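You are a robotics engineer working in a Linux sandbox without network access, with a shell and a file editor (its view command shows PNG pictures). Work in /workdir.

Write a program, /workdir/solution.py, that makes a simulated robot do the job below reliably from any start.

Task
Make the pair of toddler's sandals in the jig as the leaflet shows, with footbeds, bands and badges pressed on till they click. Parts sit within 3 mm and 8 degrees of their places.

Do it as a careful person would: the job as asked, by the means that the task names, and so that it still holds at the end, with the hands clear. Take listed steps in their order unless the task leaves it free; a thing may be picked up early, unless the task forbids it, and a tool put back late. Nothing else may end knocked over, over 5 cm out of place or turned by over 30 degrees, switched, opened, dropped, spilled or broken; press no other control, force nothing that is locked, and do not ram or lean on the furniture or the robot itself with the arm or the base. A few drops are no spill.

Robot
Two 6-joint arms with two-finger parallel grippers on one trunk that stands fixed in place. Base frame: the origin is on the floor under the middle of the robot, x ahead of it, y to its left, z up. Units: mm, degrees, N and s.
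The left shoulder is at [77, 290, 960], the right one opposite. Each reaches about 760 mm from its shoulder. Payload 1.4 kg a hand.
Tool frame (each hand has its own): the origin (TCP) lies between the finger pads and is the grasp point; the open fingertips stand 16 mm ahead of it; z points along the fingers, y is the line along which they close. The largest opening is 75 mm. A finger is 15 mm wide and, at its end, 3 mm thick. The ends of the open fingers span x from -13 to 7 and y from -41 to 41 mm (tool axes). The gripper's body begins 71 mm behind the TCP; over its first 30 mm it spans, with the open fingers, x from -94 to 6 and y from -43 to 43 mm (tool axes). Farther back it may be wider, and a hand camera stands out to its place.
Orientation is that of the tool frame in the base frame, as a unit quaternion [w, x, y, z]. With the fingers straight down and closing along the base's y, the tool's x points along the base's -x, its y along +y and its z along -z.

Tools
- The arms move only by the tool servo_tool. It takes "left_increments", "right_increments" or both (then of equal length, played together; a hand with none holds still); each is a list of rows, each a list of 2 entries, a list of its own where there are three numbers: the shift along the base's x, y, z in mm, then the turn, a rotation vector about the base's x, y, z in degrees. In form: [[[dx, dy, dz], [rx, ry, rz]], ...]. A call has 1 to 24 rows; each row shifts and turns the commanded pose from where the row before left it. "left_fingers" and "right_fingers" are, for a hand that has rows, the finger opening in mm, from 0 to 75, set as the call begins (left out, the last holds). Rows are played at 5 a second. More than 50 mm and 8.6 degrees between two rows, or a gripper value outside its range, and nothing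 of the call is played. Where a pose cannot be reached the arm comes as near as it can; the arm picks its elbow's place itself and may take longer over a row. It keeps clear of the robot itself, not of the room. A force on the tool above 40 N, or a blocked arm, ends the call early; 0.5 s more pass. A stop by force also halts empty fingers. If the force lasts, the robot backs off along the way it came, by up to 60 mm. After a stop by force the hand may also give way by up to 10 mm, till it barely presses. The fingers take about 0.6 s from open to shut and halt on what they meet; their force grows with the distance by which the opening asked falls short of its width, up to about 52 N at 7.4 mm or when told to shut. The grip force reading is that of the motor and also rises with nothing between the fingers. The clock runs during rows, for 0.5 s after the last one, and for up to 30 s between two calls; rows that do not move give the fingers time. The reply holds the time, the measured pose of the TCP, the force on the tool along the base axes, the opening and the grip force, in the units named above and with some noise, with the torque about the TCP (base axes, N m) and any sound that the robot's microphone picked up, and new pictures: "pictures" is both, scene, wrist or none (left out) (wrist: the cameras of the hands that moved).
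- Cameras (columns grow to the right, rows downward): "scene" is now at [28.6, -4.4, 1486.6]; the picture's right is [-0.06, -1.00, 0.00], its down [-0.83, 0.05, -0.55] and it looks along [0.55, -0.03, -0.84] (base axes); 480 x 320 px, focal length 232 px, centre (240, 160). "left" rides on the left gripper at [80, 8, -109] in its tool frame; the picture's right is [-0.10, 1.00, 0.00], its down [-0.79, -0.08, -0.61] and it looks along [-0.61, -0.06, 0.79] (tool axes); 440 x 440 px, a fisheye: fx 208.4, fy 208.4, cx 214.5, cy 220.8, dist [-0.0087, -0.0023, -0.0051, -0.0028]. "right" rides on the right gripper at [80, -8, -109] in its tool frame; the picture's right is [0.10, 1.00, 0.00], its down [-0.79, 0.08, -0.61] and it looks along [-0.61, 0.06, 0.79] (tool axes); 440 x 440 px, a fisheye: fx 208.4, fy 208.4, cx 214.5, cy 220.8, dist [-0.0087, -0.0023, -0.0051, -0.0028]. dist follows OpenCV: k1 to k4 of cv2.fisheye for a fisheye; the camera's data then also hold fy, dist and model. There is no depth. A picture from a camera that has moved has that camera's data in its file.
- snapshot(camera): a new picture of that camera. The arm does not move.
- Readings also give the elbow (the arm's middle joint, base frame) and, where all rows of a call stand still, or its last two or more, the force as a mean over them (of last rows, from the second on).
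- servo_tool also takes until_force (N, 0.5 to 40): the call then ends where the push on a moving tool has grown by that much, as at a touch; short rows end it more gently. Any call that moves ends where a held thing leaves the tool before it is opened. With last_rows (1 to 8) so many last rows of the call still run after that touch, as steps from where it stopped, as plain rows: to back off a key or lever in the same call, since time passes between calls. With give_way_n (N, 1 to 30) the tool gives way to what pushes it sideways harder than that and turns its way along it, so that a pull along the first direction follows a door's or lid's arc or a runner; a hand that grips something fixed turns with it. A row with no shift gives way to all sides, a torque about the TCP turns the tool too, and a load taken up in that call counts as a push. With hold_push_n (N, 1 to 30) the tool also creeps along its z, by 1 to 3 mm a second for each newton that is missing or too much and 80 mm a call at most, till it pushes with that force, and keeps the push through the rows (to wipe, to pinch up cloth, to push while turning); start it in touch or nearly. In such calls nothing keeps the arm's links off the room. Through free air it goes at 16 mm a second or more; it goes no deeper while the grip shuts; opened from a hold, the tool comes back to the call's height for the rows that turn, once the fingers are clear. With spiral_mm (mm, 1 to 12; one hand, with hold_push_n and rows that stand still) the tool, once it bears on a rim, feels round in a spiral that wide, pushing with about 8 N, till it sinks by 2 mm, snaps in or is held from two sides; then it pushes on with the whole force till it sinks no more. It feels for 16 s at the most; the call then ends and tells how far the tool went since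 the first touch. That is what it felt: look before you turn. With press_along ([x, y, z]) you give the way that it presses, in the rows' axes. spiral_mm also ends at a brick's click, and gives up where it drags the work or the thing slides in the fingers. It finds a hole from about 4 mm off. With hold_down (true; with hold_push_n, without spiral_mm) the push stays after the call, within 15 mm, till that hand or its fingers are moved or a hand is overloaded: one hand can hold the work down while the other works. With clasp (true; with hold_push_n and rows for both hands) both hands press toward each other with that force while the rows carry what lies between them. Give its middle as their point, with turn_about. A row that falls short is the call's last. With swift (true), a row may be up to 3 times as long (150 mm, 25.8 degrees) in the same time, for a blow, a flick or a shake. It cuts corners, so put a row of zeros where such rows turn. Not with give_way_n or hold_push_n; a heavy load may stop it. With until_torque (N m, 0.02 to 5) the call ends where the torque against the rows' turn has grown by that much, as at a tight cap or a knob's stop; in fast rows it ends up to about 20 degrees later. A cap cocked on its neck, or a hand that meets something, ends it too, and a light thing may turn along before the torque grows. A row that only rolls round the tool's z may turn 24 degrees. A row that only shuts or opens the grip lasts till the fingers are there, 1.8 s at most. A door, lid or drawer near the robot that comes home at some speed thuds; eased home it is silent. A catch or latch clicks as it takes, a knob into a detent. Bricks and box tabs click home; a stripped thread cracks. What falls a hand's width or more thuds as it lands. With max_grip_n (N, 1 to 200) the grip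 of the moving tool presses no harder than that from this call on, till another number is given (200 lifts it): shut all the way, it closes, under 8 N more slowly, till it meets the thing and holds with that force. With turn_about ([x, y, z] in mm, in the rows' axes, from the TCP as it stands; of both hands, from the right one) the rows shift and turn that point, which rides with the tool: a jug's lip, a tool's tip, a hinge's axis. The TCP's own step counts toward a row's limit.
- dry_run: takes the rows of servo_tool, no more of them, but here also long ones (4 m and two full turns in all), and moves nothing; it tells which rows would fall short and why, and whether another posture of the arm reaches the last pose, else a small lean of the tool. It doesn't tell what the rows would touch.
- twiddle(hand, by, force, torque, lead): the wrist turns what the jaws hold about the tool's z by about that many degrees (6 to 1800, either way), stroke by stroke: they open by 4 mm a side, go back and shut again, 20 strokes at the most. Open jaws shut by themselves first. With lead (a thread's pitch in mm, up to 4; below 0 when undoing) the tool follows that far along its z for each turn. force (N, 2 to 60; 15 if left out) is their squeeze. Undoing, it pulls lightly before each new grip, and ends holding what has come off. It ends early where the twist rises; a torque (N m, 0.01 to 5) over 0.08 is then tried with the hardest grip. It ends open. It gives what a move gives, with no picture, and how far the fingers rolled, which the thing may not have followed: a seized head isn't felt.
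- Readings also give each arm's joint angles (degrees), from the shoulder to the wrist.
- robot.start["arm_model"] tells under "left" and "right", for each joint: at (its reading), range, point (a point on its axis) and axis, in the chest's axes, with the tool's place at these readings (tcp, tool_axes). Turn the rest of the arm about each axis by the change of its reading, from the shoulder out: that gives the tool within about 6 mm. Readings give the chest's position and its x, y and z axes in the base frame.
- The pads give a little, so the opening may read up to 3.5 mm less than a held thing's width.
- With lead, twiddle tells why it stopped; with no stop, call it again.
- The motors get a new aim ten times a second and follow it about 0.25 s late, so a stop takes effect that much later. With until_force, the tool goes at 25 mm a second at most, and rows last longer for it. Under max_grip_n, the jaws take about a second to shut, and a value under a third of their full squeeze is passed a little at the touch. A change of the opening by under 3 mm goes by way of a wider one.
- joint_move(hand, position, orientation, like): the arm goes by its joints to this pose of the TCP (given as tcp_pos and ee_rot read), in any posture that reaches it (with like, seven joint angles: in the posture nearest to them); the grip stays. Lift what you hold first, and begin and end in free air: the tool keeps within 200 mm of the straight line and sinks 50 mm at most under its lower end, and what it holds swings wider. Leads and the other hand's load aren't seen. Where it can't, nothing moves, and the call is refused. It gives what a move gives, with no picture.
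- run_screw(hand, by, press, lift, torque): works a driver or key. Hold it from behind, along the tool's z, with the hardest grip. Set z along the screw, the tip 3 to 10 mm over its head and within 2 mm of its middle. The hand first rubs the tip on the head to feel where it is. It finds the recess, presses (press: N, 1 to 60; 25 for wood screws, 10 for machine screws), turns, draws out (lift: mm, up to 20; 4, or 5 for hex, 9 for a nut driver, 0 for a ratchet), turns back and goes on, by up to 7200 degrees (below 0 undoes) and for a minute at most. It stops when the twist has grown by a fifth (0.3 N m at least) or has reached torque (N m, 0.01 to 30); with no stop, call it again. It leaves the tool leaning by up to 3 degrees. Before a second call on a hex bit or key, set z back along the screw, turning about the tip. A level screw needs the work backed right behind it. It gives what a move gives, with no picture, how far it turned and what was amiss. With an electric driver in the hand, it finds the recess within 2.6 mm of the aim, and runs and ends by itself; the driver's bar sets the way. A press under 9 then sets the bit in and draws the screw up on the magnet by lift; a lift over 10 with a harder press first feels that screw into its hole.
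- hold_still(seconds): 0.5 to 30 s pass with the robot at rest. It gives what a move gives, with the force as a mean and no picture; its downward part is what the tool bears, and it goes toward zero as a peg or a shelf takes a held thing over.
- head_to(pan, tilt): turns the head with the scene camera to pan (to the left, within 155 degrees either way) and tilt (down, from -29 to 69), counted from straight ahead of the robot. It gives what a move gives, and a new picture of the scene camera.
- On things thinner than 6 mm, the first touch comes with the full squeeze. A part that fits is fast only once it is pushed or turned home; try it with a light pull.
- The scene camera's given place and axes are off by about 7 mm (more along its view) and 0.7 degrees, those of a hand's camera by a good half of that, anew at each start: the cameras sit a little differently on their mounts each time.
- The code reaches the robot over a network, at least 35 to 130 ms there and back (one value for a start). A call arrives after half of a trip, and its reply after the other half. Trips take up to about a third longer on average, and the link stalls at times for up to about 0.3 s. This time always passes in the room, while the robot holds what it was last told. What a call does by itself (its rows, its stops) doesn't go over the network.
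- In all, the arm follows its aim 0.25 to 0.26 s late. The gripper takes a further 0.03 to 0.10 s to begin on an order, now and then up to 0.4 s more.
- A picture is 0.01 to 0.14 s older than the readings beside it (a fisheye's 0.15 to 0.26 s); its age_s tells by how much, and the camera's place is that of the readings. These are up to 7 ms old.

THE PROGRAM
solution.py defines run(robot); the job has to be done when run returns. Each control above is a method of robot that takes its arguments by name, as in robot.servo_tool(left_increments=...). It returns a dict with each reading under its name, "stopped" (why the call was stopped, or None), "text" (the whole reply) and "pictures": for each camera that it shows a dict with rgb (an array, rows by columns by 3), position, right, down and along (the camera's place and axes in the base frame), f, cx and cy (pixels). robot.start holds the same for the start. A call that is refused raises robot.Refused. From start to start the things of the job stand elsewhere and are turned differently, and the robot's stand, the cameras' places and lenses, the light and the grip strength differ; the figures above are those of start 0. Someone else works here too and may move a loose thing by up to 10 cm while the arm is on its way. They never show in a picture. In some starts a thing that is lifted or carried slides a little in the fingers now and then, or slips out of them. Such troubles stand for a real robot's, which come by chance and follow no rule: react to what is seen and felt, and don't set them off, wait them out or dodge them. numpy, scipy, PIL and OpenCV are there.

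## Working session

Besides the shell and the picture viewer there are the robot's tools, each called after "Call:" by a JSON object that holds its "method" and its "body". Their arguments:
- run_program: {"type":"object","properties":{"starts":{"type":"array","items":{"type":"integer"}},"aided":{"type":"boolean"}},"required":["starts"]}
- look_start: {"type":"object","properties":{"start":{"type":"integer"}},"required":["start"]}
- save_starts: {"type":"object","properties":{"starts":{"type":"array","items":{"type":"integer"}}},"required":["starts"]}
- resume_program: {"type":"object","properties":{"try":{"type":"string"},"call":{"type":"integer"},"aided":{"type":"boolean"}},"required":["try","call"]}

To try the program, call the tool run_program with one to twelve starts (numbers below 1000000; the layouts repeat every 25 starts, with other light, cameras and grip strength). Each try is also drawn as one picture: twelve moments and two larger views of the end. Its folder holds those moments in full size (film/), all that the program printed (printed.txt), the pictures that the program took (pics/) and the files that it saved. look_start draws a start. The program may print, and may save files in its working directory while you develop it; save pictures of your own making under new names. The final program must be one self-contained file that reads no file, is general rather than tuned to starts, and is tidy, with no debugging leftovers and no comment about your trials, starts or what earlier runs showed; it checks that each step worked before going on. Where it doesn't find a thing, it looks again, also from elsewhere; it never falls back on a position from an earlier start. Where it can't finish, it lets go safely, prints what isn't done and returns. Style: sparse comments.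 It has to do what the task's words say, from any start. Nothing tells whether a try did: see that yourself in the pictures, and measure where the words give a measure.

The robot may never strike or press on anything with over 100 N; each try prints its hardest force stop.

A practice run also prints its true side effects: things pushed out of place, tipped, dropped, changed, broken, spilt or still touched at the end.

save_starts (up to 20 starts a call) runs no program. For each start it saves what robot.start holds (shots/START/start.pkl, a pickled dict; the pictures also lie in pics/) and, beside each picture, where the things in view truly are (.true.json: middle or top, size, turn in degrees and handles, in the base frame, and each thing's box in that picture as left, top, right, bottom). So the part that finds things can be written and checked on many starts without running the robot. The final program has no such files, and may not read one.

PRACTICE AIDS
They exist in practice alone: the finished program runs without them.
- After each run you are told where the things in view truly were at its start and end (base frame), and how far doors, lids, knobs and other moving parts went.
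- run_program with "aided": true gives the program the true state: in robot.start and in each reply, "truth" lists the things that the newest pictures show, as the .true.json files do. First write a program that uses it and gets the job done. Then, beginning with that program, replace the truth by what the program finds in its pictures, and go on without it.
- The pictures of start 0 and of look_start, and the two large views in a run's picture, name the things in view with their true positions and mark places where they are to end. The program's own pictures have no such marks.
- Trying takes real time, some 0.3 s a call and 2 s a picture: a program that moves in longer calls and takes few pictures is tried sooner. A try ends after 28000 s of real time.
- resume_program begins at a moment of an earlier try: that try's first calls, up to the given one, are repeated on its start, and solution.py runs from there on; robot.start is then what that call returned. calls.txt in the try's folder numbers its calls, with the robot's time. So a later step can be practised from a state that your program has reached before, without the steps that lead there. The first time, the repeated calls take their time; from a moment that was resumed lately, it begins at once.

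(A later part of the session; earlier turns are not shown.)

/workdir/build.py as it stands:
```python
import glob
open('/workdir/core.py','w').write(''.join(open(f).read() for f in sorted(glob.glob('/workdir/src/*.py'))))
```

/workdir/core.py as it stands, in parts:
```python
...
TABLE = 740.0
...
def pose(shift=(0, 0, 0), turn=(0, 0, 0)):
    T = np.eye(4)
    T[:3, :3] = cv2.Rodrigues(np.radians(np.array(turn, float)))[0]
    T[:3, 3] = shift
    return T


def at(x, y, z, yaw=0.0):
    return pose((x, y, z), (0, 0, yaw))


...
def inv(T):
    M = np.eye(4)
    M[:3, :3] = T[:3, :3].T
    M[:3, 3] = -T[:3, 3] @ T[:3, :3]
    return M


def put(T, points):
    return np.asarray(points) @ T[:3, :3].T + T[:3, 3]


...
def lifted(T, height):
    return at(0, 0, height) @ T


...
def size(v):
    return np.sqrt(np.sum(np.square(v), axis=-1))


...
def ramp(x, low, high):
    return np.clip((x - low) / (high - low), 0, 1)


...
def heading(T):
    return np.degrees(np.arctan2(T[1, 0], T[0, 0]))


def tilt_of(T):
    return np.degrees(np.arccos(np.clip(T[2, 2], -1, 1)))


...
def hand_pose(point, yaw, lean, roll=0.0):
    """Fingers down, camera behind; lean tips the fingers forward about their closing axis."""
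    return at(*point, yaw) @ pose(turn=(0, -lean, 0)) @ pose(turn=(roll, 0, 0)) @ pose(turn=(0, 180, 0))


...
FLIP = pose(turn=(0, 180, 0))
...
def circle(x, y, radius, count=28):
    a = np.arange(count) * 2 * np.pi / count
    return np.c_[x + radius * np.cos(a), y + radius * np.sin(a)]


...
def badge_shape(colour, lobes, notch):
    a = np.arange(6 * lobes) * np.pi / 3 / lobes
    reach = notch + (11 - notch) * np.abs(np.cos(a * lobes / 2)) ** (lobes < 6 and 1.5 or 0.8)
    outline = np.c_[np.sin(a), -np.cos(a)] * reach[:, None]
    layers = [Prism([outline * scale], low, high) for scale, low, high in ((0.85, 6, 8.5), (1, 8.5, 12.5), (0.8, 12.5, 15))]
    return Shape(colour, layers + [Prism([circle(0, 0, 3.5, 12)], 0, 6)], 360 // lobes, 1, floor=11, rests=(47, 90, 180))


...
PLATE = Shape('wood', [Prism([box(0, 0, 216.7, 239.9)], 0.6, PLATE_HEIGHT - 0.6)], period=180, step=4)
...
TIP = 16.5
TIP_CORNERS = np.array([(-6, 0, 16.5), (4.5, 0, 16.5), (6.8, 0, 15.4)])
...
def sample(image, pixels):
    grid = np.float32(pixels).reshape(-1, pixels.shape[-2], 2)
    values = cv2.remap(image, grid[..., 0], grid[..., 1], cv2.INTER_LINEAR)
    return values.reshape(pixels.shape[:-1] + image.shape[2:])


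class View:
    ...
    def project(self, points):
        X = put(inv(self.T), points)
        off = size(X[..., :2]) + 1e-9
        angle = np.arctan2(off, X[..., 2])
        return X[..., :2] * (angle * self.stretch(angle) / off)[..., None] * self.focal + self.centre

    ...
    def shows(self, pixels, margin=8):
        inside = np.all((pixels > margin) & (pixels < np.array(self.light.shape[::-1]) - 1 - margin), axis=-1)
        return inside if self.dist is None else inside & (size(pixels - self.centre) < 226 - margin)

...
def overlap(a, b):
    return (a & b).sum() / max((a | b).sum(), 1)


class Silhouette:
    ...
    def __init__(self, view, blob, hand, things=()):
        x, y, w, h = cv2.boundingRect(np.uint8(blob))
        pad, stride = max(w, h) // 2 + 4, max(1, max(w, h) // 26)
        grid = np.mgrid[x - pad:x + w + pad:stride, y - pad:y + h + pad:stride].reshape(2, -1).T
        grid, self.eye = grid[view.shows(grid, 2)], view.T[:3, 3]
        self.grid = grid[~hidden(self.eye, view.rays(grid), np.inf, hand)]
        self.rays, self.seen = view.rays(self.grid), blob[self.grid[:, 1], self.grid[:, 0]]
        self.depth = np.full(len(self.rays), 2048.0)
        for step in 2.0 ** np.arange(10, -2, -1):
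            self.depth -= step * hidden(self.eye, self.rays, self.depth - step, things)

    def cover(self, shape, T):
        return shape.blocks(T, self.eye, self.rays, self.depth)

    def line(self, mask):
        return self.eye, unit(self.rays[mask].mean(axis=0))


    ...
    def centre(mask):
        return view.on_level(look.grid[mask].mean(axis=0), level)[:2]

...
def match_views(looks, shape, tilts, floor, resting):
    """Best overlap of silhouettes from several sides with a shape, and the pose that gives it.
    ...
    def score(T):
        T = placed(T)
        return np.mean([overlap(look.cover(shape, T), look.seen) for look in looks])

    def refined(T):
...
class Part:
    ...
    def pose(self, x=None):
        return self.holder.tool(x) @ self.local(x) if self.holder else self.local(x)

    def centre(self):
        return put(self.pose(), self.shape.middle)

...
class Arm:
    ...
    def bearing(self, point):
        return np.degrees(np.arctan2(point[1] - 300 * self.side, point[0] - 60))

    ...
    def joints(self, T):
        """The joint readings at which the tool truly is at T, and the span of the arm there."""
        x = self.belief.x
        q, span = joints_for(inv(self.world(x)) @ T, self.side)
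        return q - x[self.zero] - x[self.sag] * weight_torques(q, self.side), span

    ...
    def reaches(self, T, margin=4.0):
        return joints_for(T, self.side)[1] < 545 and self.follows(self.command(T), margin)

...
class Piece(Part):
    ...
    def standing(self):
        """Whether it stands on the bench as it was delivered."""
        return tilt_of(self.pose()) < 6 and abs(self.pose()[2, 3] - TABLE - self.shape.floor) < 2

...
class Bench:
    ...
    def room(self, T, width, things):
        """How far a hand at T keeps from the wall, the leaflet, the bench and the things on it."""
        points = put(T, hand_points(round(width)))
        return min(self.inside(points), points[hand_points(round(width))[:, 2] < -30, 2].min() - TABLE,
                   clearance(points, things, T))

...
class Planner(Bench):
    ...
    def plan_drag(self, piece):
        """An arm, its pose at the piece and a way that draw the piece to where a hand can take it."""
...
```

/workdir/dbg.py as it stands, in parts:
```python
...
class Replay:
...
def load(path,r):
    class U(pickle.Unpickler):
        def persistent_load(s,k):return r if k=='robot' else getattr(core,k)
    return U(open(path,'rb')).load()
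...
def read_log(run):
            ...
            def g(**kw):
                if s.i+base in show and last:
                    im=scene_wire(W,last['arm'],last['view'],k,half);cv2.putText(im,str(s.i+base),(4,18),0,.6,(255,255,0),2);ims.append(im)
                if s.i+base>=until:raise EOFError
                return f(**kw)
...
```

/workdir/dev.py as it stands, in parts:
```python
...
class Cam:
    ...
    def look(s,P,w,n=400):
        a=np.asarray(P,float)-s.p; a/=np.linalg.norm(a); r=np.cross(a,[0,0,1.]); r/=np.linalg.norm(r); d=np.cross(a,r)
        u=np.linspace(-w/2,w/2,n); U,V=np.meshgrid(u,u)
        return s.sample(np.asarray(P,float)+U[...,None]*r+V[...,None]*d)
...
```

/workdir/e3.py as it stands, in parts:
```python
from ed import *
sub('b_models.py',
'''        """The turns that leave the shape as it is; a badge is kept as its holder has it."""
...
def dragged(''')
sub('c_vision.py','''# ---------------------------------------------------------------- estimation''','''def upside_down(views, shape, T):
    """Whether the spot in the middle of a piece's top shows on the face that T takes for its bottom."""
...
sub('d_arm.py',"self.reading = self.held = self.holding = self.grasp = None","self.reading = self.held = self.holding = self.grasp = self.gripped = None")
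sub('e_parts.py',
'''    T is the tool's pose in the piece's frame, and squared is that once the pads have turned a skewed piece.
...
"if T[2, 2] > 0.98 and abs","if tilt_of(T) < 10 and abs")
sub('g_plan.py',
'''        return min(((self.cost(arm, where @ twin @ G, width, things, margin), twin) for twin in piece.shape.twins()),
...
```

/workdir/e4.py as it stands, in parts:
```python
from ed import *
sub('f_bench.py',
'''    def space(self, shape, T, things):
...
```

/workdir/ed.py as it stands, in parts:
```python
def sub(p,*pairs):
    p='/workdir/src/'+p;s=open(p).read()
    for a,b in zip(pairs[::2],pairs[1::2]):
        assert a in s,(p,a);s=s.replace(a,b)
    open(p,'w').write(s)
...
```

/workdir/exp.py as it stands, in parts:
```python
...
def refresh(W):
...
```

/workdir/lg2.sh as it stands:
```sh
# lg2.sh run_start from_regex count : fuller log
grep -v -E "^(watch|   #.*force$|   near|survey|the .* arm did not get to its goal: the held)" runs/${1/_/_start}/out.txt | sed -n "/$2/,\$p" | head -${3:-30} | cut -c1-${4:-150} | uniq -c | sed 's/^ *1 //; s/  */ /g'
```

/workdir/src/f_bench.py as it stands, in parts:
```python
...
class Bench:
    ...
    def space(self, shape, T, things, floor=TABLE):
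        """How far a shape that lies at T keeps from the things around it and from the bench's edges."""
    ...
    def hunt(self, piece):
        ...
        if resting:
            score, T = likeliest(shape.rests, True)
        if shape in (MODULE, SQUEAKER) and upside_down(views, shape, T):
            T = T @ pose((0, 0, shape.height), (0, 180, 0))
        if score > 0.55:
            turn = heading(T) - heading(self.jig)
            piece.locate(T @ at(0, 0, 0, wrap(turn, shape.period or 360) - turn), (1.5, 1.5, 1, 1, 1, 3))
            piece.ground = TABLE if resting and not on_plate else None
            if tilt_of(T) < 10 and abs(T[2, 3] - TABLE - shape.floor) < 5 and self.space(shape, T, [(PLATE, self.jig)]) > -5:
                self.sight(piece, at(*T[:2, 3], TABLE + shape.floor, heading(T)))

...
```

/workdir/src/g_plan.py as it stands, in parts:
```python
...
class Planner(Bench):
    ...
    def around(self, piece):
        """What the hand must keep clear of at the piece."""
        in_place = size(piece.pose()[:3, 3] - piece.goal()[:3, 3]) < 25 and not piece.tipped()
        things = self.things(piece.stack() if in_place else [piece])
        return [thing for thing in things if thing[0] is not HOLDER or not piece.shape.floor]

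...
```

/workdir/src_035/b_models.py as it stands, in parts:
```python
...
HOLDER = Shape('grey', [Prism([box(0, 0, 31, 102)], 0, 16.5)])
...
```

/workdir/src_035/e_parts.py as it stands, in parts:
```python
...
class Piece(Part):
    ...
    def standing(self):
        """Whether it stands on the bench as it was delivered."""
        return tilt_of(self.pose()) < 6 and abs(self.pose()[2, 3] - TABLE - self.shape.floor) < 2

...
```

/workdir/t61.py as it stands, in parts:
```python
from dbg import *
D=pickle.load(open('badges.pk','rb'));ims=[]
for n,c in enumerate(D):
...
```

View /workdir/v/a.png

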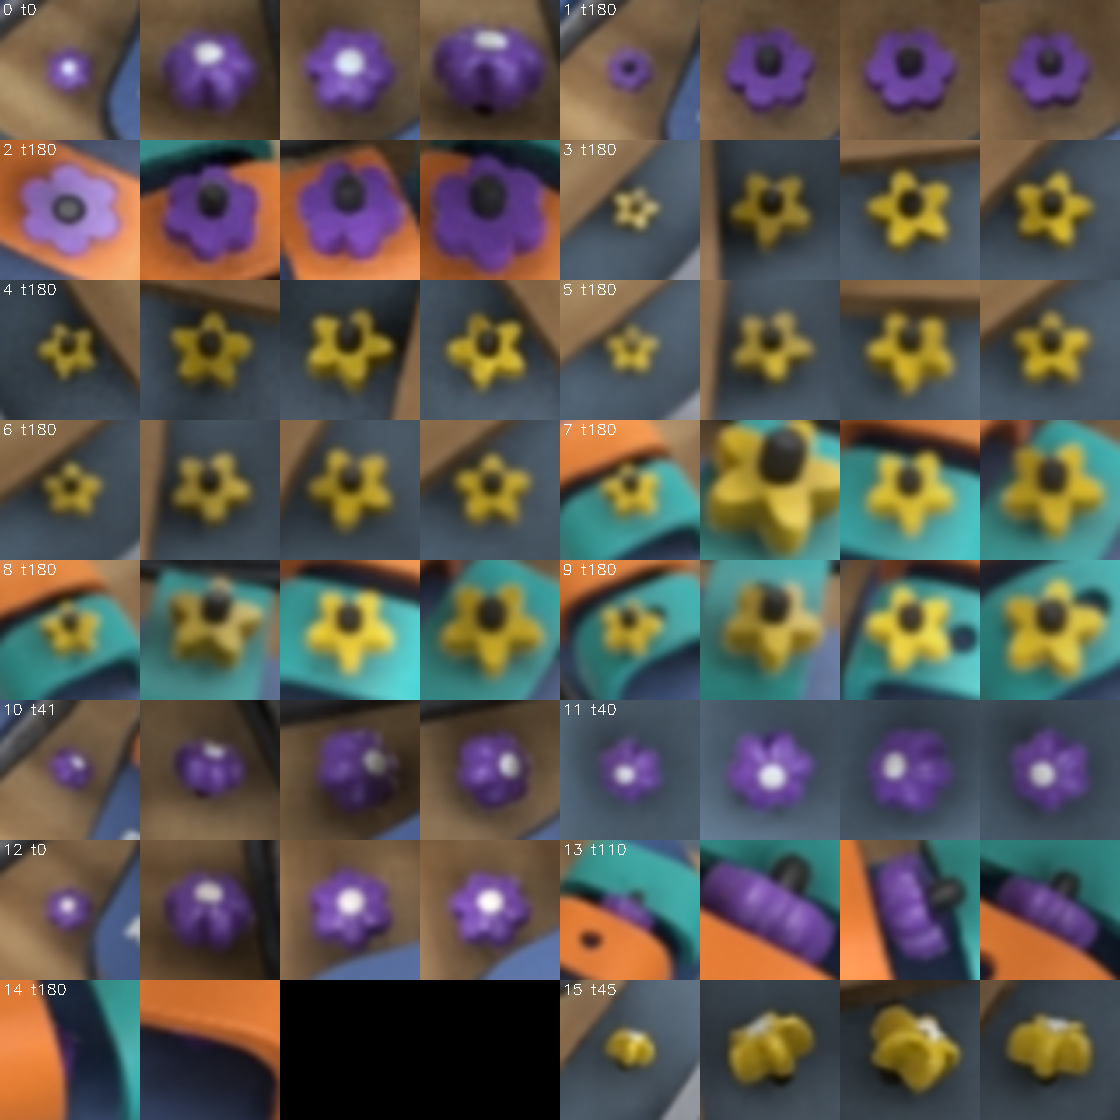

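```bash
cd /workdir && cat ed.py && cp -r src src_036 && python3 - <<'E'
from ed import *
sub('c_vision',
"""        grid, self.eye = grid[view.shows(grid, 2)], view.T[:3, 3]
""","""        grid, self.eye = grid[view.shows(grid, 2)], view.T[:3, 3]
        self.view, self.tone = view, np.median(view.image[blob].max(axis=1))
""",
"""    def line(self, mask):
""","""    def spotted(self, T):
        \"\"\"How well the white middle or else the black peg of a badge at T shows.\"\"\"
        top = put(inv(T), self.eye)[2] > 10
        points = put(T, np.c_[circle(0, 0, 2, 8), np.full(8, 15.5 if top else 1.5)])
        rgb = sample(self.view.image, self.view.project(points)) / self.tone
        return np.mean(ramp(rgb.min(axis=1), 0.55, 0.95) if top else ramp(rgb.max(axis=1), 0.65, 0.4))

    def line(self, mask):
""",
"""        return np.mean([overlap(look.cover(shape, T), look.seen) for look in looks])
""","""        match = np.mean([overlap(look.cover(shape, T), look.seen) for look in looks])
        return 0.75 * match + 0.25 * np.mean([look.spotted(T) for look in looks]) if shape.floor else match
""")
sub('b_models',"rests=(47, 90, 180))","rests=(43, 90, 180))")
E
python3 build.py; cat > t62.py <<'E'
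from dbg import *
D=pickle.load(open('badges.pk','rb'));ims=[]
S={'star':badge_shape('yellow',5,6.5),'flower':badge_shape('purple',6,8.3)}
for n,c in enumerate(D):
    if n%2!=int(sys.argv[1]):continue
    sh=S[c['key']]
    for v,l in zip(c['views'],c['looks']):
        l.view=v;g=l.grid[l.seen];l.tone=np.median(v.image[g[:,1],g[:,0]].max(axis=1))
    o=[]
    for tilts,rest in (((0,),False),((10,35,60,90,130,170),False),((0,),True),(sh.rests,True)):
        s,T=match_views(c['looks'],sh,tilts,c['floor'],rest);o.append(f"{s:.2f} t{tilt_of(T):3.0f} {T[:2,2].round(1)} z{put(T,sh.middle)[2]:.0f}")
    print(n,c['key'],'t',c['truth']['tilt'],'z',c['truth']['centre'][2],'|',' | '.join(o),flush=True)
E
(OMP_NUM_THREADS=1 python3 t62.py 0 > a0.txt & OMP_NUM_THREADS=1 python3 t62.py 1 > a1.txt; wait); sort -n a0.txt a1.txt
```

```text
def sub(p,*pairs):
    p='/workdir/src/'+p;s=open(p).read()
    for a,b in zip(pairs[::2],pairs[1::2]):
        assert a in s,(p,a);s=s.replace(a,b)
    open(p,'w').write(s)
def between(p,a,b,new):
    p='/workdir/src/'+p;s=open(p).read();i=s.index(a);j=s.index(b,i) if b else len(s)
    open(p,'w').write(s[:i]+new+s[j:])
0 flower t 0 z 760.0 | 0.91 t  0 [0. 0.] z760 | 0.91 t  6 [-0.1 -0. ] z760 | 0.90 t  0 [0. 0.] z760 | 0.86 t 47 [-0.6 -0.4] z760
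1 flower t 180 z 760.0 | 0.84 t  0 [0. 0.] z758 | 0.91 t159 [ 0.1 -0.3] z761 | 0.83 t  0 [0. 0.] z760 | 0.87 t 47 [ 0.4 -0.6] z760
2 flower t 180 z 838.0 | 0.63 t  0 [0. 0.] z831 | 0.64 t 19 [-0.2  0.2] z832 | 0.00 t  0 [0. 0.] z760 | 0.00 t 90 [ 0.9 -0.3] z763
3 star t 180 z 748.0 | 0.81 t  0 [0. 0.] z746 | 0.84 t171 [-0.1  0.1] z750 | 0.79 t  0 [0. 0.] z748 | 0.82 t180 [-0. -0.] z748
4 star t 180 z 748.0 | 0.83 t  0 [0. 0.] z746 | 0.88 t167 [-0.1 -0.2] z748 | 0.82 t  0 [0. 0.] z748 | 0.86 t180 [0. 0.] z748
5 star t 180 z 748.0 | 0.84 t  0 [0. 0.] z746 | 0.88 t165 [-0.1  0.2] z749 | 0.82 t  0 [0. 0.] z748 | 0.86 t180 [ 0. -0.] z748
6 star t 180 z 748.0 | 0.88 t  0 [0. 0.] z747 | 0.90 t 18 [ 0.  -0.3] z747 | 0.88 t  0 [0. 0.] z748 | 0.88 t 47 [-0.1  0.7] z748
7 star t 180 z 838.0 | 0.80 t  0 [0. 0.] z833 | 0.82 t 25 [-0.1 -0.4] z831 | 0.00 t  0 [0. 0.] z760 | 0.00 t 90 [ 0.9 -0.3] z762
8 star t 180 z 838.0 | 0.74 t  0 [0. 0.] z832 | 0.77 t 32 [-0.1 -0.5] z830 | 0.00 t  0 [0. 0.] z760 | 0.00 t 90 [ 0.9 -0.3] z762
9 star t 180 z 838.0 | 0.80 t  0 [0. 0.] z832 | 0.81 t 14 [ 0.2 -0.2] z831 | 0.00 t  0 [0. 0.] z760 | 0.00 t 90 [ 0.9 -0.3] z762
10 flower t 41 z 760.0 | 0.70 t  0 [0. 0.] z759 | 0.80 t 57 [ 0.8 -0.4] z761 | 0.70 t  0 [0. 0.] z760 | 0.81 t 47 [ 0.7 -0.3] z760
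11 flower t 40 z 748.0 | 0.90 t  0 [0. 0.] z748 | 0.92 t 34 [-0.5  0.2] z748 | 0.90 t  0 [0. 0.] z748 | 0.89 t 47 [-0.7  0.1] z748
12 flower t 0 z 760.0 | 0.91 t  0 [0. 0.] z760 | 0.91 t172 [ 0.1 -0.1] z766 | 0.90 t  0 [0. 0.] z760 | 0.89 t 47 [-0.7 -0.1] z760
13 flower t 110 z 820.0 | 0.69 t  0 [0. 0.] z817 | 0.75 t 76 [ 1.  -0.1] z818 | 0.00 t  0 [0. 0.] z760 | 0.00 t 90 [ 0.9 -0.3] z763
14 flower t 180 z 792.0 | 0.00 t  0 [0. 0.] z767 | 0.00 t 90 [ 0.9 -0.3] z767 | 0.00 t  0 [0. 0.] z760 | 0.00 t 90 [ 0.9 -0.3] z763
15 star t 45 z 747.0 | 0.75 t  0 [0. 0.] z748 | 0.82 t 38 [ 0.2 -0.6] z747 | 0.74 t  0 [0. 0.] z748 | 0.82 t 47 [ 0.2 -0.7] z747Traceback (most recent call last):
  File "<stdin>", line 2, in <module>
  File "/workdir/ed.py", line 2, in sub
    p='/workdir/src/'+p;s=open(p).read()
                          ~~~~^^^
FileNotFoundError: [Errno 2] No such file or directory: '/workdir/src/c_vision'
```

```bash
cd /workdir && python3 - <<'E'
from ed import *
sub('c_vision.py',
"""        grid, self.eye = grid[view.shows(grid, 2)], view.T[:3, 3]
""","""        grid, self.eye = grid[view.shows(grid, 2)], view.T[:3, 3]
        self.view, self.tone = view, np.median(view.image[blob].max(axis=1))
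""",
"""    def line(self, mask):
""","""    def spotted(self, T):
        \"\"\"How well the white middle or else the black peg of a badge at T shows.\"\"\"
        top = put(inv(T), self.eye)[2] > 10
        points = put(T, np.c_[circle(0, 0, 2, 8), np.full(8, 15.5 if top else 1.5)])
        rgb = sample(self.view.image, self.view.project(points)) / self.tone
        return np.mean(ramp(rgb.min(axis=1), 0.55, 0.95) if top else ramp(rgb.max(axis=1), 0.65, 0.4))

    def line(self, mask):
""",
"""        return np.mean([overlap(look.cover(shape, T), look.seen) for look in looks])
""","""        match = np.mean([overlap(look.cover(shape, T), look.seen) for look in looks])
        return 0.75 * match + 0.25 * np.mean([look.spotted(T) for look in looks]) if shape.floor else match
""")
sub('b_models.py',"rests=(47, 90, 180))","rests=(43, 90, 180))")
E
python3 build.py; (OMP_NUM_THREADS=1 python3 t62.py 0 > a0.txt & OMP_NUM_THREADS=1 python3 t62.py 1 > a1.txt; wait); sort -n a0.txt a1.txt
```

```text
0 flower t 0 z 760.0 | 0.93 t  0 [0. 0.] z760 | 0.93 t  4 [-0.  -0.1] z760 | 0.93 t  0 [0. 0.] z760 | 0.80 t 43 [-0.5 -0.5] z760
1 flower t 180 z 760.0 | 0.63 t  0 [0. 0.] z758 | 0.83 t169 [0.  0.2] z761 | 0.62 t  0 [0. 0.] z760 | 0.80 t180 [0. 0.] z760
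2 flower t 180 z 838.0 | 0.47 t  0 [0. 0.] z831 | 0.64 t175 [ 0.1 -0. ] z836 | 0.04 t  0 [0. 0.] z760 | 0.08 t 90 [ 0.4 -0.9] z763
3 star t 180 z 748.0 | 0.61 t  0 [0. 0.] z746 | 0.76 t171 [ 0.1 -0.1] z748 | 0.59 t  0 [0. 0.] z748 | 0.73 t180 [-0. -0.] z748
4 star t 180 z 748.0 | 0.63 t  0 [0. 0.] z746 | 0.79 t173 [0.1 0.1] z747 | 0.61 t  0 [0. 0.] z748 | 0.76 t180 [-0. -0.] z748
5 star t 180 z 748.0 | 0.63 t  0 [0. 0.] z746 | 0.74 t175 [ 0.1 -0.1] z747 | 0.62 t  0 [0. 0.] z748 | 0.73 t180 [ 0. -0.] z748
6 star t 180 z 748.0 | 0.66 t  0 [0. 0.] z747 | 0.76 t167 [ 0.1 -0.2] z752 | 0.66 t  0 [0. 0.] z748 | 0.73 t180 [ 0. -0.] z748
7 star t 180 z 838.0 | 0.60 t  0 [0. 0.] z833 | 0.78 t172 [ 0.1 -0. ] z836 | 0.00 t  0 [0. 0.] z760 | 0.10 t180 [0. 0.] z760
8 star t 180 z 838.0 | 0.55 t  0 [0. 0.] z832 | 0.73 t175 [ 0.1 -0. ] z835 | 0.00 t  0 [0. 0.] z760 | 0.10 t180 [ 0. -0.] z760
9 star t 180 z 838.0 | 0.60 t  0 [0. 0.] z832 | 0.79 t174 [ 0.1 -0.1] z836 | 0.00 t  0 [0. 0.] z760 | 0.11 t180 [ 0. -0.] z760
10 flower t 41 z 760.0 | 0.65 t  0 [0. 0.] z761 | 0.85 t 58 [ 0.8 -0.4] z761 | 0.64 t  0 [0. 0.] z760 | 0.85 t 43 [ 0.6 -0.3] z760
11 flower t 40 z 748.0 | 0.81 t  0 [0. 0.] z749 | 0.94 t 34 [-0.5  0.2] z749 | 0.80 t  0 [0. 0.] z748 | 0.92 t 43 [-0.7  0.1] z748
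12 flower t 0 z 760.0 | 0.93 t  0 [0. 0.] z760 | 0.93 t  6 [0.  0.1] z761 | 0.93 t  0 [0. 0.] z760 | 0.83 t 43 [-0.2  0.6] z760
13 flower t 110 z 820.0 | 0.53 t  0 [0. 0.] z817 | 0.65 t125 [-0.8  0.2] z820 | 0.00 t  0 [0. 0.] z760 | 0.06 t 90 [ 1.  -0.1] z763
14 flower t 180 z 792.0 | 0.25 t  0 [0. 0.] z767 | 0.25 t 35 [-0.1  0.6] z767 | 0.25 t  0 [0. 0.] z760 | 0.25 t 43 [-0.   0.7] z760
15 star t 45 z 747.0 | 0.56 t  0 [0. 0.] z748 | 0.84 t 55 [ 0.2 -0.8] z749 | 0.58 t  0 [0. 0.] z748 | 0.82 t 90 [ 0.3 -1. ] z751
```

```bash
cd /workdir && python3 - <<'E'
from ed import *
sub('b_models.py',"rests=(43, 90, 180))","rests=(44, 180))")
sub('g_plan.py',"if thing[0] is not HOLDER or not piece.shape.floor]","if thing[0] is not HOLDER or not (piece.shape.floor and piece.standing())]")
E
python3 build.py; bash lg2.sh 036_288 "DROP right flower" 44; python3 tr.py 036_288 flower 540 700 | awk '{k=$2$3$4$5$6; if(k!=p)print; p=k}' | head -20
```

```text
DROP right flower badge row 9 18 [447.66 -57.26 856.03]
 # 560 heard: thud
the right flower badge slipped out
hunt right flower badge 4 False 0.9 0.91 [447.77 -57.67 760.49] 58.5 [446.98 -57.1 766.4 ] [ 0.01 -0.15 -0.99]
hunt right flower badge 4 True 0.9 0.89 [447.99 -57.09 759.5 ] 178.5 [449.65 -56.76 759.65] [-0.73 -0.08 0.68]
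plan right flower badge right 4 22.0 5 False
confirm right flower badge 0.85 [447.31 -56.02 758.5 ] tint (np.float64(1.0), np.float32(0.91410327))
touch -5.79
confirm right flower badge 0.38 [447.43 -55.11 758.53] tint (np.float64(0.8714285714285714), np.float32(0.65685225))
resight right flower badge [(np.float64(0.78), np.float64(4.59), array([446.87, -53.13, 751. ]))]
confirm right flower badge 0.84 [447.36 -51.84 758.5 ] tint (np.float64(1.0), np.float32(0.77566075))
grip 20.4 22.0 [ 0.68 -0.53 1.41 -0.07 -0.21 0.03]
refit right flower badge 0.6 None [-0.1 0.05 -0.05 -0.02 -0.03 -0.02]
refit right flower badge 0.47 None [-0.08 0.05 -0.04 -0.02 -0.03 -0.02]
 miss [ 1.02 -0.97 1.11 -0.31 -0.34 -0.18] 1.2 [-3.9 -1.9 0.7] 0 1.22
 pushed [ 1.37 -2.4 -2.17 -0.64 -0.68 -0.2 ] -2.0 [ 0.1 2. 16.2] 0
 # 590 heard: pop
refit right flower badge 0.63 (3.5, 0) [ 0.28 0.52 4.48 -0.07 -0.02 -0.31]
inspect right flower badge 0.63 4.53 [ 0.29 0.53 4.48 -0.07 -0.02 -0.31]
refit right flower badge 0.62 (3.5, 0) [ 0.29 0.51 4.68 -0.05 -0. -0.52]
inspect right flower badge 0.62 4.73 [ 0.3 0.51 4.68 -0.05 -0. -0.52]
pressed right low band [21.66 42.73 78.81 33.05 88.06 0.91] [-5.6 -1.2 22. ] 0
refit right flower badge 0.0 None [-0.36 0.24 -0.09 -0.01 -0.01 0.07]
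inspect right flower badge 0.0 0.48 [-0.38 0.25 -0.09 -0.01 -0.01 0.07]
pressed right footbed [27.93 37.66 95.4 36.77 88.69 0.89] [3.3 0.4 4.7] 1
refit right flower badge 0.0 None [0. 0. 0. 0. 0. 0.]
inspect right flower badge 0.0 0.0 [0. 0. 0. 0. 0. 0.]
pressed left star badge [32.57 49.51 63.72 48.52 88.57 1.6 ] [-3.9 1.1 22.6] 0
refit right flower badge 0.0 None [ 0.05 0.04 -0.02 -0. 0. 0.01]
inspect right flower badge 0.0 0.07 [ 0.05 0.04 -0.02 -0. 0. 0.01]
refit right flower badge 0.0 None [ 0.05 0.02 -0. -0. 0. 0.01]
inspect right flower badge 0.0 0.06 [ 0.05 0.03 -0. -0. 0. 0.01]
 # 632 heard: pop
pressed left low band [30.13 48.12 75.86 24.83 88.72 1.45] [-9.5 4.5 24.6] -1
refit right flower badge 0.0 None [-0.09 -0.03 -0.02 0. -0. 0. ]
inspect right flower badge 0.0 0.1 [-0.1 -0.03 -0.02 0. -0. 0. ]
pressed left footbed [ 38.46 55.18 64.2 59.44 82.95 -42.01] [ 3.5 -2.5 3.2] 1
refit right flower badge 0.0 None [0. 0. 0. 0. 0. 0.]
inspect right flower badge 0.0 0.0 [0. 0. 0. 0. 0. 0.]
the right flower badge is not home
hunt right flower badge 4 False 0.7 0.76 [ 519.56 -109.33 816.23] -151.5 [ 518.56 -110.17 820.16] [ 0.96 -0.11 0.24]
confirm right flower badge 0.72 [ 517.94 -109.53 820.1 ] tint (np.float64(0.5357142857142857), np.float32(0.64838046))
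plan right flower badge right 34 21.14 2.5 (array([ 427.08, -221.89, 744.24]), -65, 56)
 # 665 heard: pop
540 [315.0, -20.0, 759.0] y-90.0 t0 |
562 [430.0, -64.0, 760.0] y-90.0 t0 |
580 [481.0, -113.0, 863.0] y-87.0 t1 |
582 [482.0, -116.0, 851.0] y-87.0 t1 |
592 [482.0, -111.0, 837.0] y-92.0 t35 |
595 [529.0, -106.0, 843.0] y-161.0 t32 |
604 [508.0, -116.0, 820.0] y-30.0 t110 |
677 [497.0, -116.0, 792.0] y2.0 t180 |
```

```bash
cd /workdir && bash lg2.sh 036_299 "the left low band is not where" 40 220; tail -12 runs/036_start299/out.txt
```

```text
the left low band is not where it was
hunt left low band 4 False 0.78 0.79 [ 441.32 -270.37 769.65] -41.5 [ 442.45 -270.15 768.44] [0.13 0.16 0.98]
rival right high band 0.86 0.78
that is the right high band
Traceback (most recent call last):
 File "/workdir/exp.py", line 28, in run
 body(W,r)
 ~~~~^^^^^
 File "solution.py", line 22, in run
 if not p.done:dump(W,r,p.name);W.fit(p)
 ~~~~~^^^
 File "/workdir/core.py", line 2027, in fit
 self.persist(lambda: self.advance(piece) or piece.done)
 ~~~~~~~~~~~~^^^^^^^^^^^^^^^^^^^^^^^^^^^^^^^^^^^^^^^^^^^
 File "/workdir/core.py", line 2018, in persist
 if step(*details):
 ~~~~^^^^^^^^^^
 File "/workdir/core.py", line 2027, in <lambda>
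 self.persist(lambda: self.advance(piece) or piece.done)
 ~~~~~~~~~~~~^^^^^^^
 File "/workdir/core.py", line 1994, in advance
 self.find(piece)
 ~~~~~~~~~^^^^^^^
 File "/workdir/core.py", line 1434, in find
 self.survey()
 ~~~~~~~~~~~^^
 File "/workdir/core.py", line 1341, in survey
 say('survey', wanted[n].name, scores[k, n], poses[k, n][:3, 3], heading(poses[k, n]), np.sort(scores[k])[-2])
 ~~~~~~~~~~~~~~~~~~^^^^
IndexError: index -2 is out of bounds for axis 0 with size 1
ended 06:27:49 cpu 132.673107747
                         ~~~~~~~~~~~~^^^^^^^
  File "/workdir/core.py", line 1994, in advance
    self.find(piece)
    ~~~~~~~~~^^^^^^^
  File "/workdir/core.py", line 1434, in find
    self.survey()
    ~~~~~~~~~~~^^
  File "/workdir/core.py", line 1341, in survey
    say('survey', wanted[n].name, scores[k, n], poses[k, n][:3, 3], heading(poses[k, n]), np.sort(scores[k])[-2])
                                                                                          ~~~~~~~~~~~~~~~~~~^^^^
IndexError: index -2 is out of bounds for axis 0 with size 1
ended 06:27:49 cpu 132.673107747
```

```bash
cd /workdir && python3 - <<'E'
from ed import *
sub('f_bench.py',"abs(T[2, 3] - TABLE - shape.floor) < 5 and self.space(shape, T, [(PLATE, self.jig)]) > -5:","abs(T[2, 3] - TABLE - shape.floor) < 5 and not on_plate:")
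sub('e_parts.py',"return tilt_of(self.pose()) < 6 and abs(","return self.ground is not None and tilt_of(self.pose()) < 6 and abs(")
E
python3 build.py; for s in 326 276 251 301; do echo == $s; grep -E "^(drag|the |== check|hunt|plan left light)" runs/036_start$s/out.txt | sed -n '/checkpoint.*left light/,$p' | uniq | cut -c1-170 | head -24; python3 tr.py 036_$s light 100 900 | grep -oE "^[0-9]+|\[6[0-9.]+, [56][0-9.]+, [0-9.]+\] y[-0-9.]+ t[0-9]+" | paste -sd' ' | sed -E 's/ ([0-9]+ \[)/\n\1/g' | awk '{k=$2$3$4$5$6; if(k!=p)print $1,$2,$3,$4,$5,$6; p=k}' | head -12; done
```

```text
== 326
== checkpoint 106 left light module
drag left light module left [-91.44 -45.19   0.  ] [610.59 658.22 739.69] 26.32 [-29.58  84.32  36.51   1.03  88.66 -88.72]
the left light module needs another grasp
drag left light module left [-90.47 -47.1    0.  ] [616.25 660.23 739.67] 27.53 [-38.05  88.62  32.93  -5.12  82.36  87.64]
dragged [ 2.   2.  -2.1] 752.69
hunt left light module 4 False 0.57 0.66 [655.58 678.03 781.21] 127.5 [654.32 676.05 779.8 ] [0.44 0.22 0.87]
hunt left light module 4 True 0.36 0.57 [682.71 697.31 747.7 ] 85.5 [679.54 692.45 758.1 ] [0.2  0.98 0.  ]
the left light module is not where it was
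hunt left light module 4 False 0.8 0.81 [695.49 701.12 749.49] 31.0 [695.65 700.7  749.65] [-0.02 -0.03  1.  ]
hunt left light module 4 True 0.79 0.77 [697.63 701.56 747.7 ] 29.5 [693.38 699.79 750.8 ] [0.86 0.52 0.  ]
the left light module is out of reach
== checkpoint 185 end
103 [679.0, 683.0, 748.0] y120.0 t0
== 276
== checkpoint 118 left light module
drag left light module left [-89.15 -49.56   0.  ] [596.3 646.7 739.7] 29.06 [-37.86  83.23  43.92 -11.21  83.84  88.28]
dragged [ 2.8  2.2 -2.1] 752.47
hunt left light module 4 False 0.79 0.8 [663.87 684.03 755.85] 29.0 [663.21 683.94 756.17] [-0.73 -0.45  0.51]
hunt left light module 4 True 0.78 0.7 [676.01 690.05 747.7 ] 27.5 [661.23 681.78 758.1 ] [0.15 0.99 0.  ]
drag left light module left [-88.74 -50.29   0.  ] [595.25 644.21 739.99] 29.53 [-28.86  82.83  39.34  -0.47  91.79 -86.51]
dragged [ 3.2  2.2 -2.4] 752.17
hunt left light module 4 False 0.92 0.92 [672.01 688.09 749.77] 29.5 [670.73 686.82 750.81] [0.03 0.04 1.  ]
hunt left light module 4 True 0.9 0.85 [674.71 689.44 747.7 ] 33.5 [671.59 687.76 750.8 ] [0.91 0.42 0.  ]
drag left light module left [-89.1  -49.65   0.  ] [586.69 640.   739.98] 29.12 [-28.92  78.93  47.54  -4.64  91.43 -86.78]
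dragged [ 2.9  1.6 -1.9] 754.42
hunt left light module 4 False 0.9 0.91 [672.55 688.13 749.54] 29.5 [671.51 687.51 750.27] [ 0.05 -0.02  1.  ]
hunt left light module 4 True 0.88 0.85 [675.47 690.17 747.7 ] 32.5 [671.96 687.59 750.8 ] [0.94 0.34 0.  ]
drag left light module left [-89.44 -49.03   0.  ] [593.5  644.34 739.99] 28.73 [-29.01  81.89  41.22  -1.35  91.05 -87.08]
dragged [ 2.3  1.1 -2. ] 745.29
hunt left light module 4 False 0.61 0.72 [660.95 681.38 759.83] 144.5 [659.03 679.28 760.32] [ 0.05 -0.97  0.24]
hunt left light module 4 True 0.7 0.62 [675.47 689.52 747.7 ] 29.0 [662.11 680.92 758.1 ] [-0.01  1.    0.  ]
drag left light module left [-90.17 -47.68   0.  ] [595.06 646.98 740.  ] 27.87 [-29.21  82.93  39.03  -0.13  90.18 -87.73]
dragged [ 3.2  1.8 -1.4] 755.41
hunt left light module 4 False 0.87 0.88 [669.26 686.57 753.15] 23.0 [670.98 687.5  751.33] [ 0.08 -0.02  1.  ]
hunt left light module 4 True 0.85 0.83 [677.48 691.59 747.7 ] 29.5 [671.93 688.53 750.8 ] [0.78 0.62 0.  ]
drag left light module left [-88.54 -50.65   0.  ] [596.66 644.92 739.99] 29.77 [-28.84  83.95  36.89   1.04  91.96 -86.31]
dragged [ 2.1  2.1 -1.3] 756.54
hunt left light module 4 False 0.87 0.87 [672.78 688.82 751.05] 29.5 [670.22 686.52 752.44] [-0.79 -0.4   0.46]
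109 [679.0, 683.0, 748.0] y120.0 t0
131 [675.0, 680.0, 748.0] y120.0 t0
176 [675.0, 680.0, 748.0] y121.0 t0
198 [675.0, 681.0, 748.0] y121.0 t0
237 [676.0, 681.0, 748.0] y120.0 t0
253 [675.0, 680.0, 748.0] y121.0 t0
269 [672.0, 679.0, 748.0] y121.0 t0
== 251
== checkpoint 112 left light module
drag left light module left [-88.17 -51.28   0.  ] [613.06 637.29 739.71] 30.18 [-28.76  85.88  32.9    2.77  92.61 -86.  ]
the left light module is not where it was
hunt left light module 4 False 0.93 0.94 [691.2  682.52 747.87] 29.5 [691.03 683.03 747.69] [ 0.04 -0.01  1.  ]
hunt left light module 4 True 0.93 0.85 [690.93 682.59 747.7 ] 31.0 [688.49 680.92 750.8 ] [0.86 0.51 0.  ]
drag left light module left [-88.74 -50.3    0.  ] [603.32 632.75 739.97] 29.54 [-37.77  80.17  50.48 -14.73  84.58  88.63]
dragged [ 3.5  1.6 -2.4] 750.75
hunt left light module 4 False 0.91 0.92 [677.49 674.97 746.71] 24.5 [676.27 674.04 747.57] [0.02 0.04 1.  ]
hunt left light module 4 True 0.91 0.83 [675.9  674.18 747.7 ] 26.0 [670.25 671.74 750.8 ] [0.81 0.58 0.  ]
drag left light module left [-88.61 -50.52   0.  ] [596.55 630.17 740.  ] 29.72 [-37.95  78.    55.09 -17.24  84.53  88.62]
dragged [ 2.3  1.9 -0.5] 755.2
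hunt left light module 4 False 0.77 0.77 [591.22 635.72 749.13] 12.5 [591.26 635.3  748.92] [ 0.08 -0.04  1.  ]
hunt left light module 4 True 0.76 0.76 [590.85 635.33 747.7 ] 6.5 [589.45 635.31 750.8 ] [0.97 0.24 0.  ]
plan left light module left 34 29.6 5 False
== checkpoint 190 end
101 [679.0, 683.0, 748.0] y120.0 t0
141 [665.0, 675.0, 748.0] y121.0 t0
== 301
== checkpoint 122 left light module
drag left light module left [-91.44 -45.2    0.  ] [613.18 645.37 739.69] 26.33 [-38.1   85.41  39.3   -8.45  82.44  87.18]
dragged [ 3.   2.3 -2.2] 761.9
hunt left light module 4 False 0.55 0.61 [670.82 669.75 766.78] 100.0 [675.19 673.82 760.34] [-0.12  0.92 -0.38]
hunt left light module 4 True 0.56 0.57 [690.12 684.14 747.7 ] 79.0 [679.95 677.82 758.1 ] [-0.91  0.41  0.  ]
the left light module is not where it was
hunt left light module 4 False 0.82 0.82 [684.17 679.5  755.26] 25.0 [683.81 679.14 754.94] [0.05 0.02 1.  ]
hunt left light module 4 True 0.82 0.72 [694.42 686.34 747.7 ] 32.5 [680.11 676.44 758.1 ] [0.07 1.   0.  ]
drag left light module left [-88.5  -50.71   0.  ] [614.69 640.43 740.  ] 29.79 [-28.63  86.04  32.51   3.26  93.26 -85.61]
the left light module needs another grasp
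drag left light module left [-89.63 -48.69   0.  ] [617.57 644.74 739.95] 28.49 [-37.63  86.08  37.69  -7.62  84.67  88.57]
dragged [ 2.8  1.8 -0.9] 756.66
hunt left light module 4 False 0.56 0.71 [574.83 618.85 796.14] 120.0 [583.16 621.91 792.95] [-0.16  0.97 -0.18]
hunt left light module 4 True 0.35 0.54 [605.03 638.96 747.7 ] 93.0 [603.04 635.14 758.1 ] [0.75 0.66 0.  ]
101 103 105   
111 [679.0, 683.0, 748.0] y120.0 t0
169 [602.0, 634.0, 748.0] y121.0 t0
```

```bash
cd /workdir && cat > t63.py <<'E'
# far drag geometry in layout 1
from dbg import *
import exp
L,base=read_log('036_276');r=Replay(L);W=load('runs/036_start276/ck_0118.pkl',r);exp.refresh(W)
p=W.pieces[2];arm=W.arms[0];print(p.centre(),heading(p.pose()),size(p.centre()[:2]-(60,300)))
things=W.things([p])
for spin in (90,-90,105,-105):
  for lean in (52,55,58,61,64,67):
    best=None
    for sw in (0,-10,10,-20,20):
      yaw=arm.bearing(p.centre())+sw
      for d in np.arange(40,-20,-1.):
        pt=put(at(*p.centre()[:2],751,yaw),(d,0,0))
        T=hand_pose(pt,yaw,lean)@pose((0,0,-TIP),(0,0,spin));T=lifted(T,pt[2]-put(T,TIP_CORNERS)[:,2].min())
        if arm.reaches(T,1.2) and arm.reaches(lifted(T,-8),1.2):
            if best is None or d>best[0]:best=(d,sw,round(W.room(T,0,things),1))
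            break
    print(spin,lean,best)
for W.margin in (5,2.5,1.2):
    s=W.plan_drag(p)
    if s:print(W.margin,tilt_of(s[1]@FLIP),put(inv(p.pose()),put(s[1],(0,0,TIP))),s[2],arm.joints(s[1]))
E
OMP_NUM_THREADS=1 python3 t63.py
```

```text
[676.86 691.12 747.7 ] 23.0 730.4077716340021
90 52 (np.float64(29.0), -20, np.float64(11.7))
90 55 (np.float64(36.0), -20, np.float64(6.9))
90 58 (np.float64(40.0), -10, np.float64(2.0))
90 61 (np.float64(40.0), -10, np.float64(-1.1))
90 64 (np.float64(40.0), 0, np.float64(6.3))
90 67 (np.float64(40.0), 0, np.float64(1.1))
-90 52 (np.float64(29.0), 20, np.float64(25.7))
-90 55 (np.float64(36.0), 20, np.float64(20.9))
-90 58 (np.float64(40.0), 10, np.float64(16.0))
-90 61 (np.float64(40.0), 10, np.float64(11.2))
-90 64 (np.float64(40.0), 0, np.float64(6.3))
-90 67 (np.float64(40.0), 0, np.float64(1.4))
105 52 (np.float64(34.0), -20, np.float64(-5.0))
105 55 (np.float64(40.0), -20, np.float64(-3.5))
105 58 (np.float64(40.0), -10, np.float64(-2.0))
105 61 (np.float64(40.0), 0, np.float64(-7.4))
105 64 (np.float64(40.0), 0, np.float64(-12.8))
105 67 (np.float64(40.0), 0, np.float64(-18.1))
-105 52 (np.float64(33.0), 10, np.float64(9.0))
-105 55 (np.float64(39.0), 10, np.float64(3.5))
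-105 58 (np.float64(40.0), 10, np.float64(-2.0))
-105 61 (np.float64(40.0), 0, np.float64(-7.4))
-105 64 (np.float64(40.0), 0, np.float64(-12.8))
-105 67 (np.float64(40.0), 0, np.float64(-18.1))
5 52.00000000000001 [17.89  0.   10.7 ] [-93.89 -39.85   0.  ] (array([-30.37,  82.84,  39.38,  -0.35,  85.42, -91.48]), np.float64(503.02763069837056))
2.5 52.00000000000001 [15.92  0.   10.7 ] [-93.89 -39.85   0.  ] (array([-30.4 ,  81.95,  41.24,  -1.32,  85.4 , -91.49]), np.float64(501.080990761823))
1.2 52.00000000000001 [14.93  0.   10.7 ] [-93.89 -39.85   0.  ] (array([-30.41,  81.53,  42.12,  -1.78,  85.39, -91.5 ]), np.float64(500.1077348507882))
```

```bash
cd /workdir && cat calls.py; python3 calls.py 036_276 119 130; python3 calls.py 036_276 140 152;  python3 calls.py 036_276 163 175
```

```text
import sys,glob
sys.path.insert(0,'/workdir')
from dbg import *
np.set_printoptions(precision=1,suppress=True,linewidth=220)
L,base=read_log(sys.argv[1])
for i in range(int(sys.argv[2]),int(sys.argv[3])+1):
    n,k,o=L[i-base]
    if n!='servo_tool':print(i,n);continue
    a='left' if 'left_increments' in k else 'right';R=np.array([r[0]+r[1] for r in k[a+'_increments']])
    print(i,a[0],len(R),R.sum(0),{x:y for x,y in k.items() if 'incr' not in x and x!='press_along'},'->',o[a+'_tcp_pos'],'q',np.array(o[a+'_joint angles'])[[0,1,3,4,5,6]],'F',o[a+'_force'],'w',o[a+'_width'],o.get('heard') or '',(o['stopped'] or '')[:18])
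119 l 21 [144.9 475.9  57.2  10.8 -26.2  34.9] {'left_fingers': 75.0} -> [609.0, 655.5, 869.4] q [-32.6  56.2  61.9   7.4  91.8   2.7] F [-0.3, 0.3, 0.7] w 75.0  
120 snapshot
121 l 16 [ 58.9  41.6 -50.4 -59.2 -50.1  42.5] {'left_fingers': 0.0} -> [668.5, 699.1, 819.0] q [-38.   78.5  46.   -8.4  84.3  87.7] F [2.8, 1.2, 0.1] w 0.0  
122 snapshot
123 l 3 [  4.6  -4.2 -17.   -0.5  -0.6  -0.6] {'until_force': 14} -> [671.3, 695.0, 801.0] q [-37.6  81.3  44.6  -9.8  84.2  88.6] F [-3.9, -3.4, 1.4] w 0.0  
124 snapshot
125 l 3 [ 1.5 -1.  -0.3  0.1 -0.1 -0.4] {} -> [673.6, 694.5, 802.3] q [-37.5  81.7  43.8 -10.   84.1  88.5] F [-5.4, -5.3, 2.8] w 0.0  
126 l 9 [  0.   0. -13.   0.   0.   0.] {'until_force': 6} -> [673.9, 693.7, 792.9] q [-37.4  83.2  42.9 -10.5  84.2  88.6] F [5.5, 5.0, -3.0] w 0.0  stopped in row 7 (
127 l 3 [ 0.   0.  -3.6  0.   0.   0. ] {'until_force': 9} -> [675.1, 696.0, 797.5] q [-37.6  83.2  41.9  -9.7  83.9  88.5] F [3.6, 3.3, -0.8] w 0.0  stopped in row 3 (
128 l 23 [-89.2 -49.6  -2.    0.    0.    0. ] {'until_force': 18} -> [585.2, 642.0, 788.6] q [-39.   61.5  92.1 -37.2  82.6  88. ] F [2.8, 2.2, -2.1] w 0.0  
129 l 4 [ 0.  0. 35.  0.  0.  0.] {} -> [586.6, 642.6, 827.9] q [-39.   55.6  93.6 -33.7  82.6  88. ] F [2.1, 1.4, -2.8] w 0.0  
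130 l 16 [-46.8 -27.5  70.7  44.2  59.7 -51.9] {'left_fingers': 75.0} -> [539.2, 614.3, 897.7] q [-33.1  46.3  63.7  32.5  91.4   3.3] F [4.1, 2.6, 1.0] w 74.8  
140 l 16 [ 60.3  39.4 -48.5  64.6  37.5 -52.8] {'left_fingers': 0.0} -> [670.4, 691.6, 821.6] q [-28.8  78.1  40.5   3.1  91.8 -86. ] F [1.1, 1.6, 0.1] w 0.0  
141 snapshot
142 l 3 [  0.9   4.6 -21.7   0.5   0.3  -1.2] {'until_force': 14} -> [673.3, 697.6, 802.9] q [-29.3  82.4  36.7   1.9  90.7 -87.4] F [-6.2, -4.6, 2.3] w 0.0  
143 snapshot
144 l 3 [-1.4  0.3 -3.8 -0.4  0.7 -0.2] {} -> [669.6, 697.3, 794.8] q [-29.5  82.6  37.3   2.4  90.5 -87.9] F [-2.6, -0.4, -0.6] w 0.0  
145 l 3 [ 2.3  0.5  4.3 -0.2 -0.6  0.1] {} -> [673.5, 698.8, 804.7] q [-29.5  82.7  35.5   2.9  90.5 -87.6] F [-6.6, -4.4, 2.1] w 0.0  
146 l 3 [-1.4 -1.5 -5.7 -0.6  0.5 -0. ] {} -> [670.6, 695.7, 793.7] q [-29.4  83.   36.2   3.5  90.2 -87.5] F [4.2, 2.4, -1.8] w 0.0  
147 l 3 [ 3.5 -1.6  5.2  0.6 -0.7  0. ] {} -> [671.7, 694.0, 795.0] q [-29.3  82.6  37.    2.9  90.2 -87.5] F [6.2, 3.4, -2.8] w 0.0  
148 l 3 [ 2.4  0.1  3.9  0.4 -0.5  0.2] {} -> [674.9, 694.2, 801.7] q [-29.1  82.6  36.2   2.6  90.6 -87.3] F [4.3, 2.0, -1.3] w 0.0  
149 l 9 [  0.   0. -13.   0.   0.   0.] {'until_force': 6} -> [676.6, 695.4, 805.2] q [-29.1  82.8  35.5   2.6  90.5 -87.4] F [-1.8, -1.1, 0.0] w 0.0  stopped in row 2 (
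150 l 12 [  0.    0.  -16.5   0.    0.    0. ] {'until_force': 9} -> [675.5, 694.6, 793.7] q [-29.1  84.1  35.    2.1  90.6 -87.3] F [6.7, 3.3, -2.4] w 0.0  stopped in row 7 (
151 l 4 [ 0.  0. -5.  0.  0.  0.] {'until_force': 9} -> [674.6, 693.6, 790.1] q [-29.1  84.1  36.    1.4  90.6 -87.4] F [0.4, -0.4, -0.7] w 0.0  
152 l 23 [-88.7 -50.3  -2.    0.    0.    0. ] {'until_force': 18} -> [587.0, 642.3, 786.4] q [-28.8  59.4  89.8 -27.3  90.7 -87.3] F [3.2, 2.2, -2.4] w 0.0  
163 snapshot
164 l 16 [ 51.9  36.6 -46.2  64.7  36.9 -53.8] {'left_fingers': 0.0} -> [660.0, 689.1, 819.7] q [-29.2  74.2  48.4  -0.1  91.  -87.2] F [-5.3, -3.6, 1.3] w 0.0  
165 snapshot
166 l 3 [ 10.6   3.8 -19.8   0.4  -0.6  -0.6] {'until_force': 14} -> [670.6, 693.2, 796.4] q [-29.1  81.4  39.6   0.6  90.8 -87.5] F [5.2, 4.1, -0.9] w 0.0  
167 snapshot
168 l 3 [ 4.6  0.5  2.4 -0.3 -0.1  0.3] {} -> [675.6, 694.4, 803.0] q [-29.   82.8  35.5   3.   90.8 -87.3] F [-5.2, -2.9, 1.1] w 0.0  
169 l 3 [-0.4 -0.7 -4.2 -0.3  0.2  0.3] {} -> [675.6, 692.9, 800.3] q [-28.9  83.   35.6   2.9  91.  -86.8] F [-6.8, -2.4, 2.3] w 0.0  
170 l 9 [  0.   0. -13.   0.   0.   0.] {'until_force': 6} -> [675.6, 693.3, 796.3] q [-28.9  83.7  35.1   2.6  90.9 -86.9] F [5.2, 2.6, -1.0] w 0.0  stopped in row 5 (
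171 l 7 [ 0.  0. -9.  0.  0.  0.] {'until_force': 9} -> [674.8, 693.2, 793.9] q [-28.9  83.7  35.6   2.3  90.9 -86.9] F [0.5, 1.0, -1.2] w 0.0  stopped in row 4 (
172 l 5 [ 0.   0.  -6.6  0.   0.   0. ] {'until_force': 9} -> [675.6, 694.2, 798.6] q [-29.   83.5  35.2   2.4  90.9 -86.9] F [-6.4, -3.3, 1.6] w 0.0  stopped in row 3 (
173 l 23 [-89.1 -49.7  -2.    0.    0.    0. ] {'until_force': 18} -> [583.6, 641.3, 788.7] q [-28.8  58.4  90.6 -26.5  91.  -86.9] F [2.9, 1.6, -1.9] w 0.0  
174 l 4 [ 0.  0. 35.  0.  0.  0.] {} -> [586.2, 642.1, 827.3] q [-28.7  53.1  91.  -22.5  91.1 -86.9] F [1.6, 0.4, -1.5] w 0.0  
175 l 16 [-55.3 -36.2  71.7 -66.4 -18.2  63.9] {'left_fingers': 75.0} -> [532.0, 609.7, 896.5] q [-33.2  43.6  68.8  29.6  91.    2.4] F [0.2, 0.0, -1.2] w 75.0  
```

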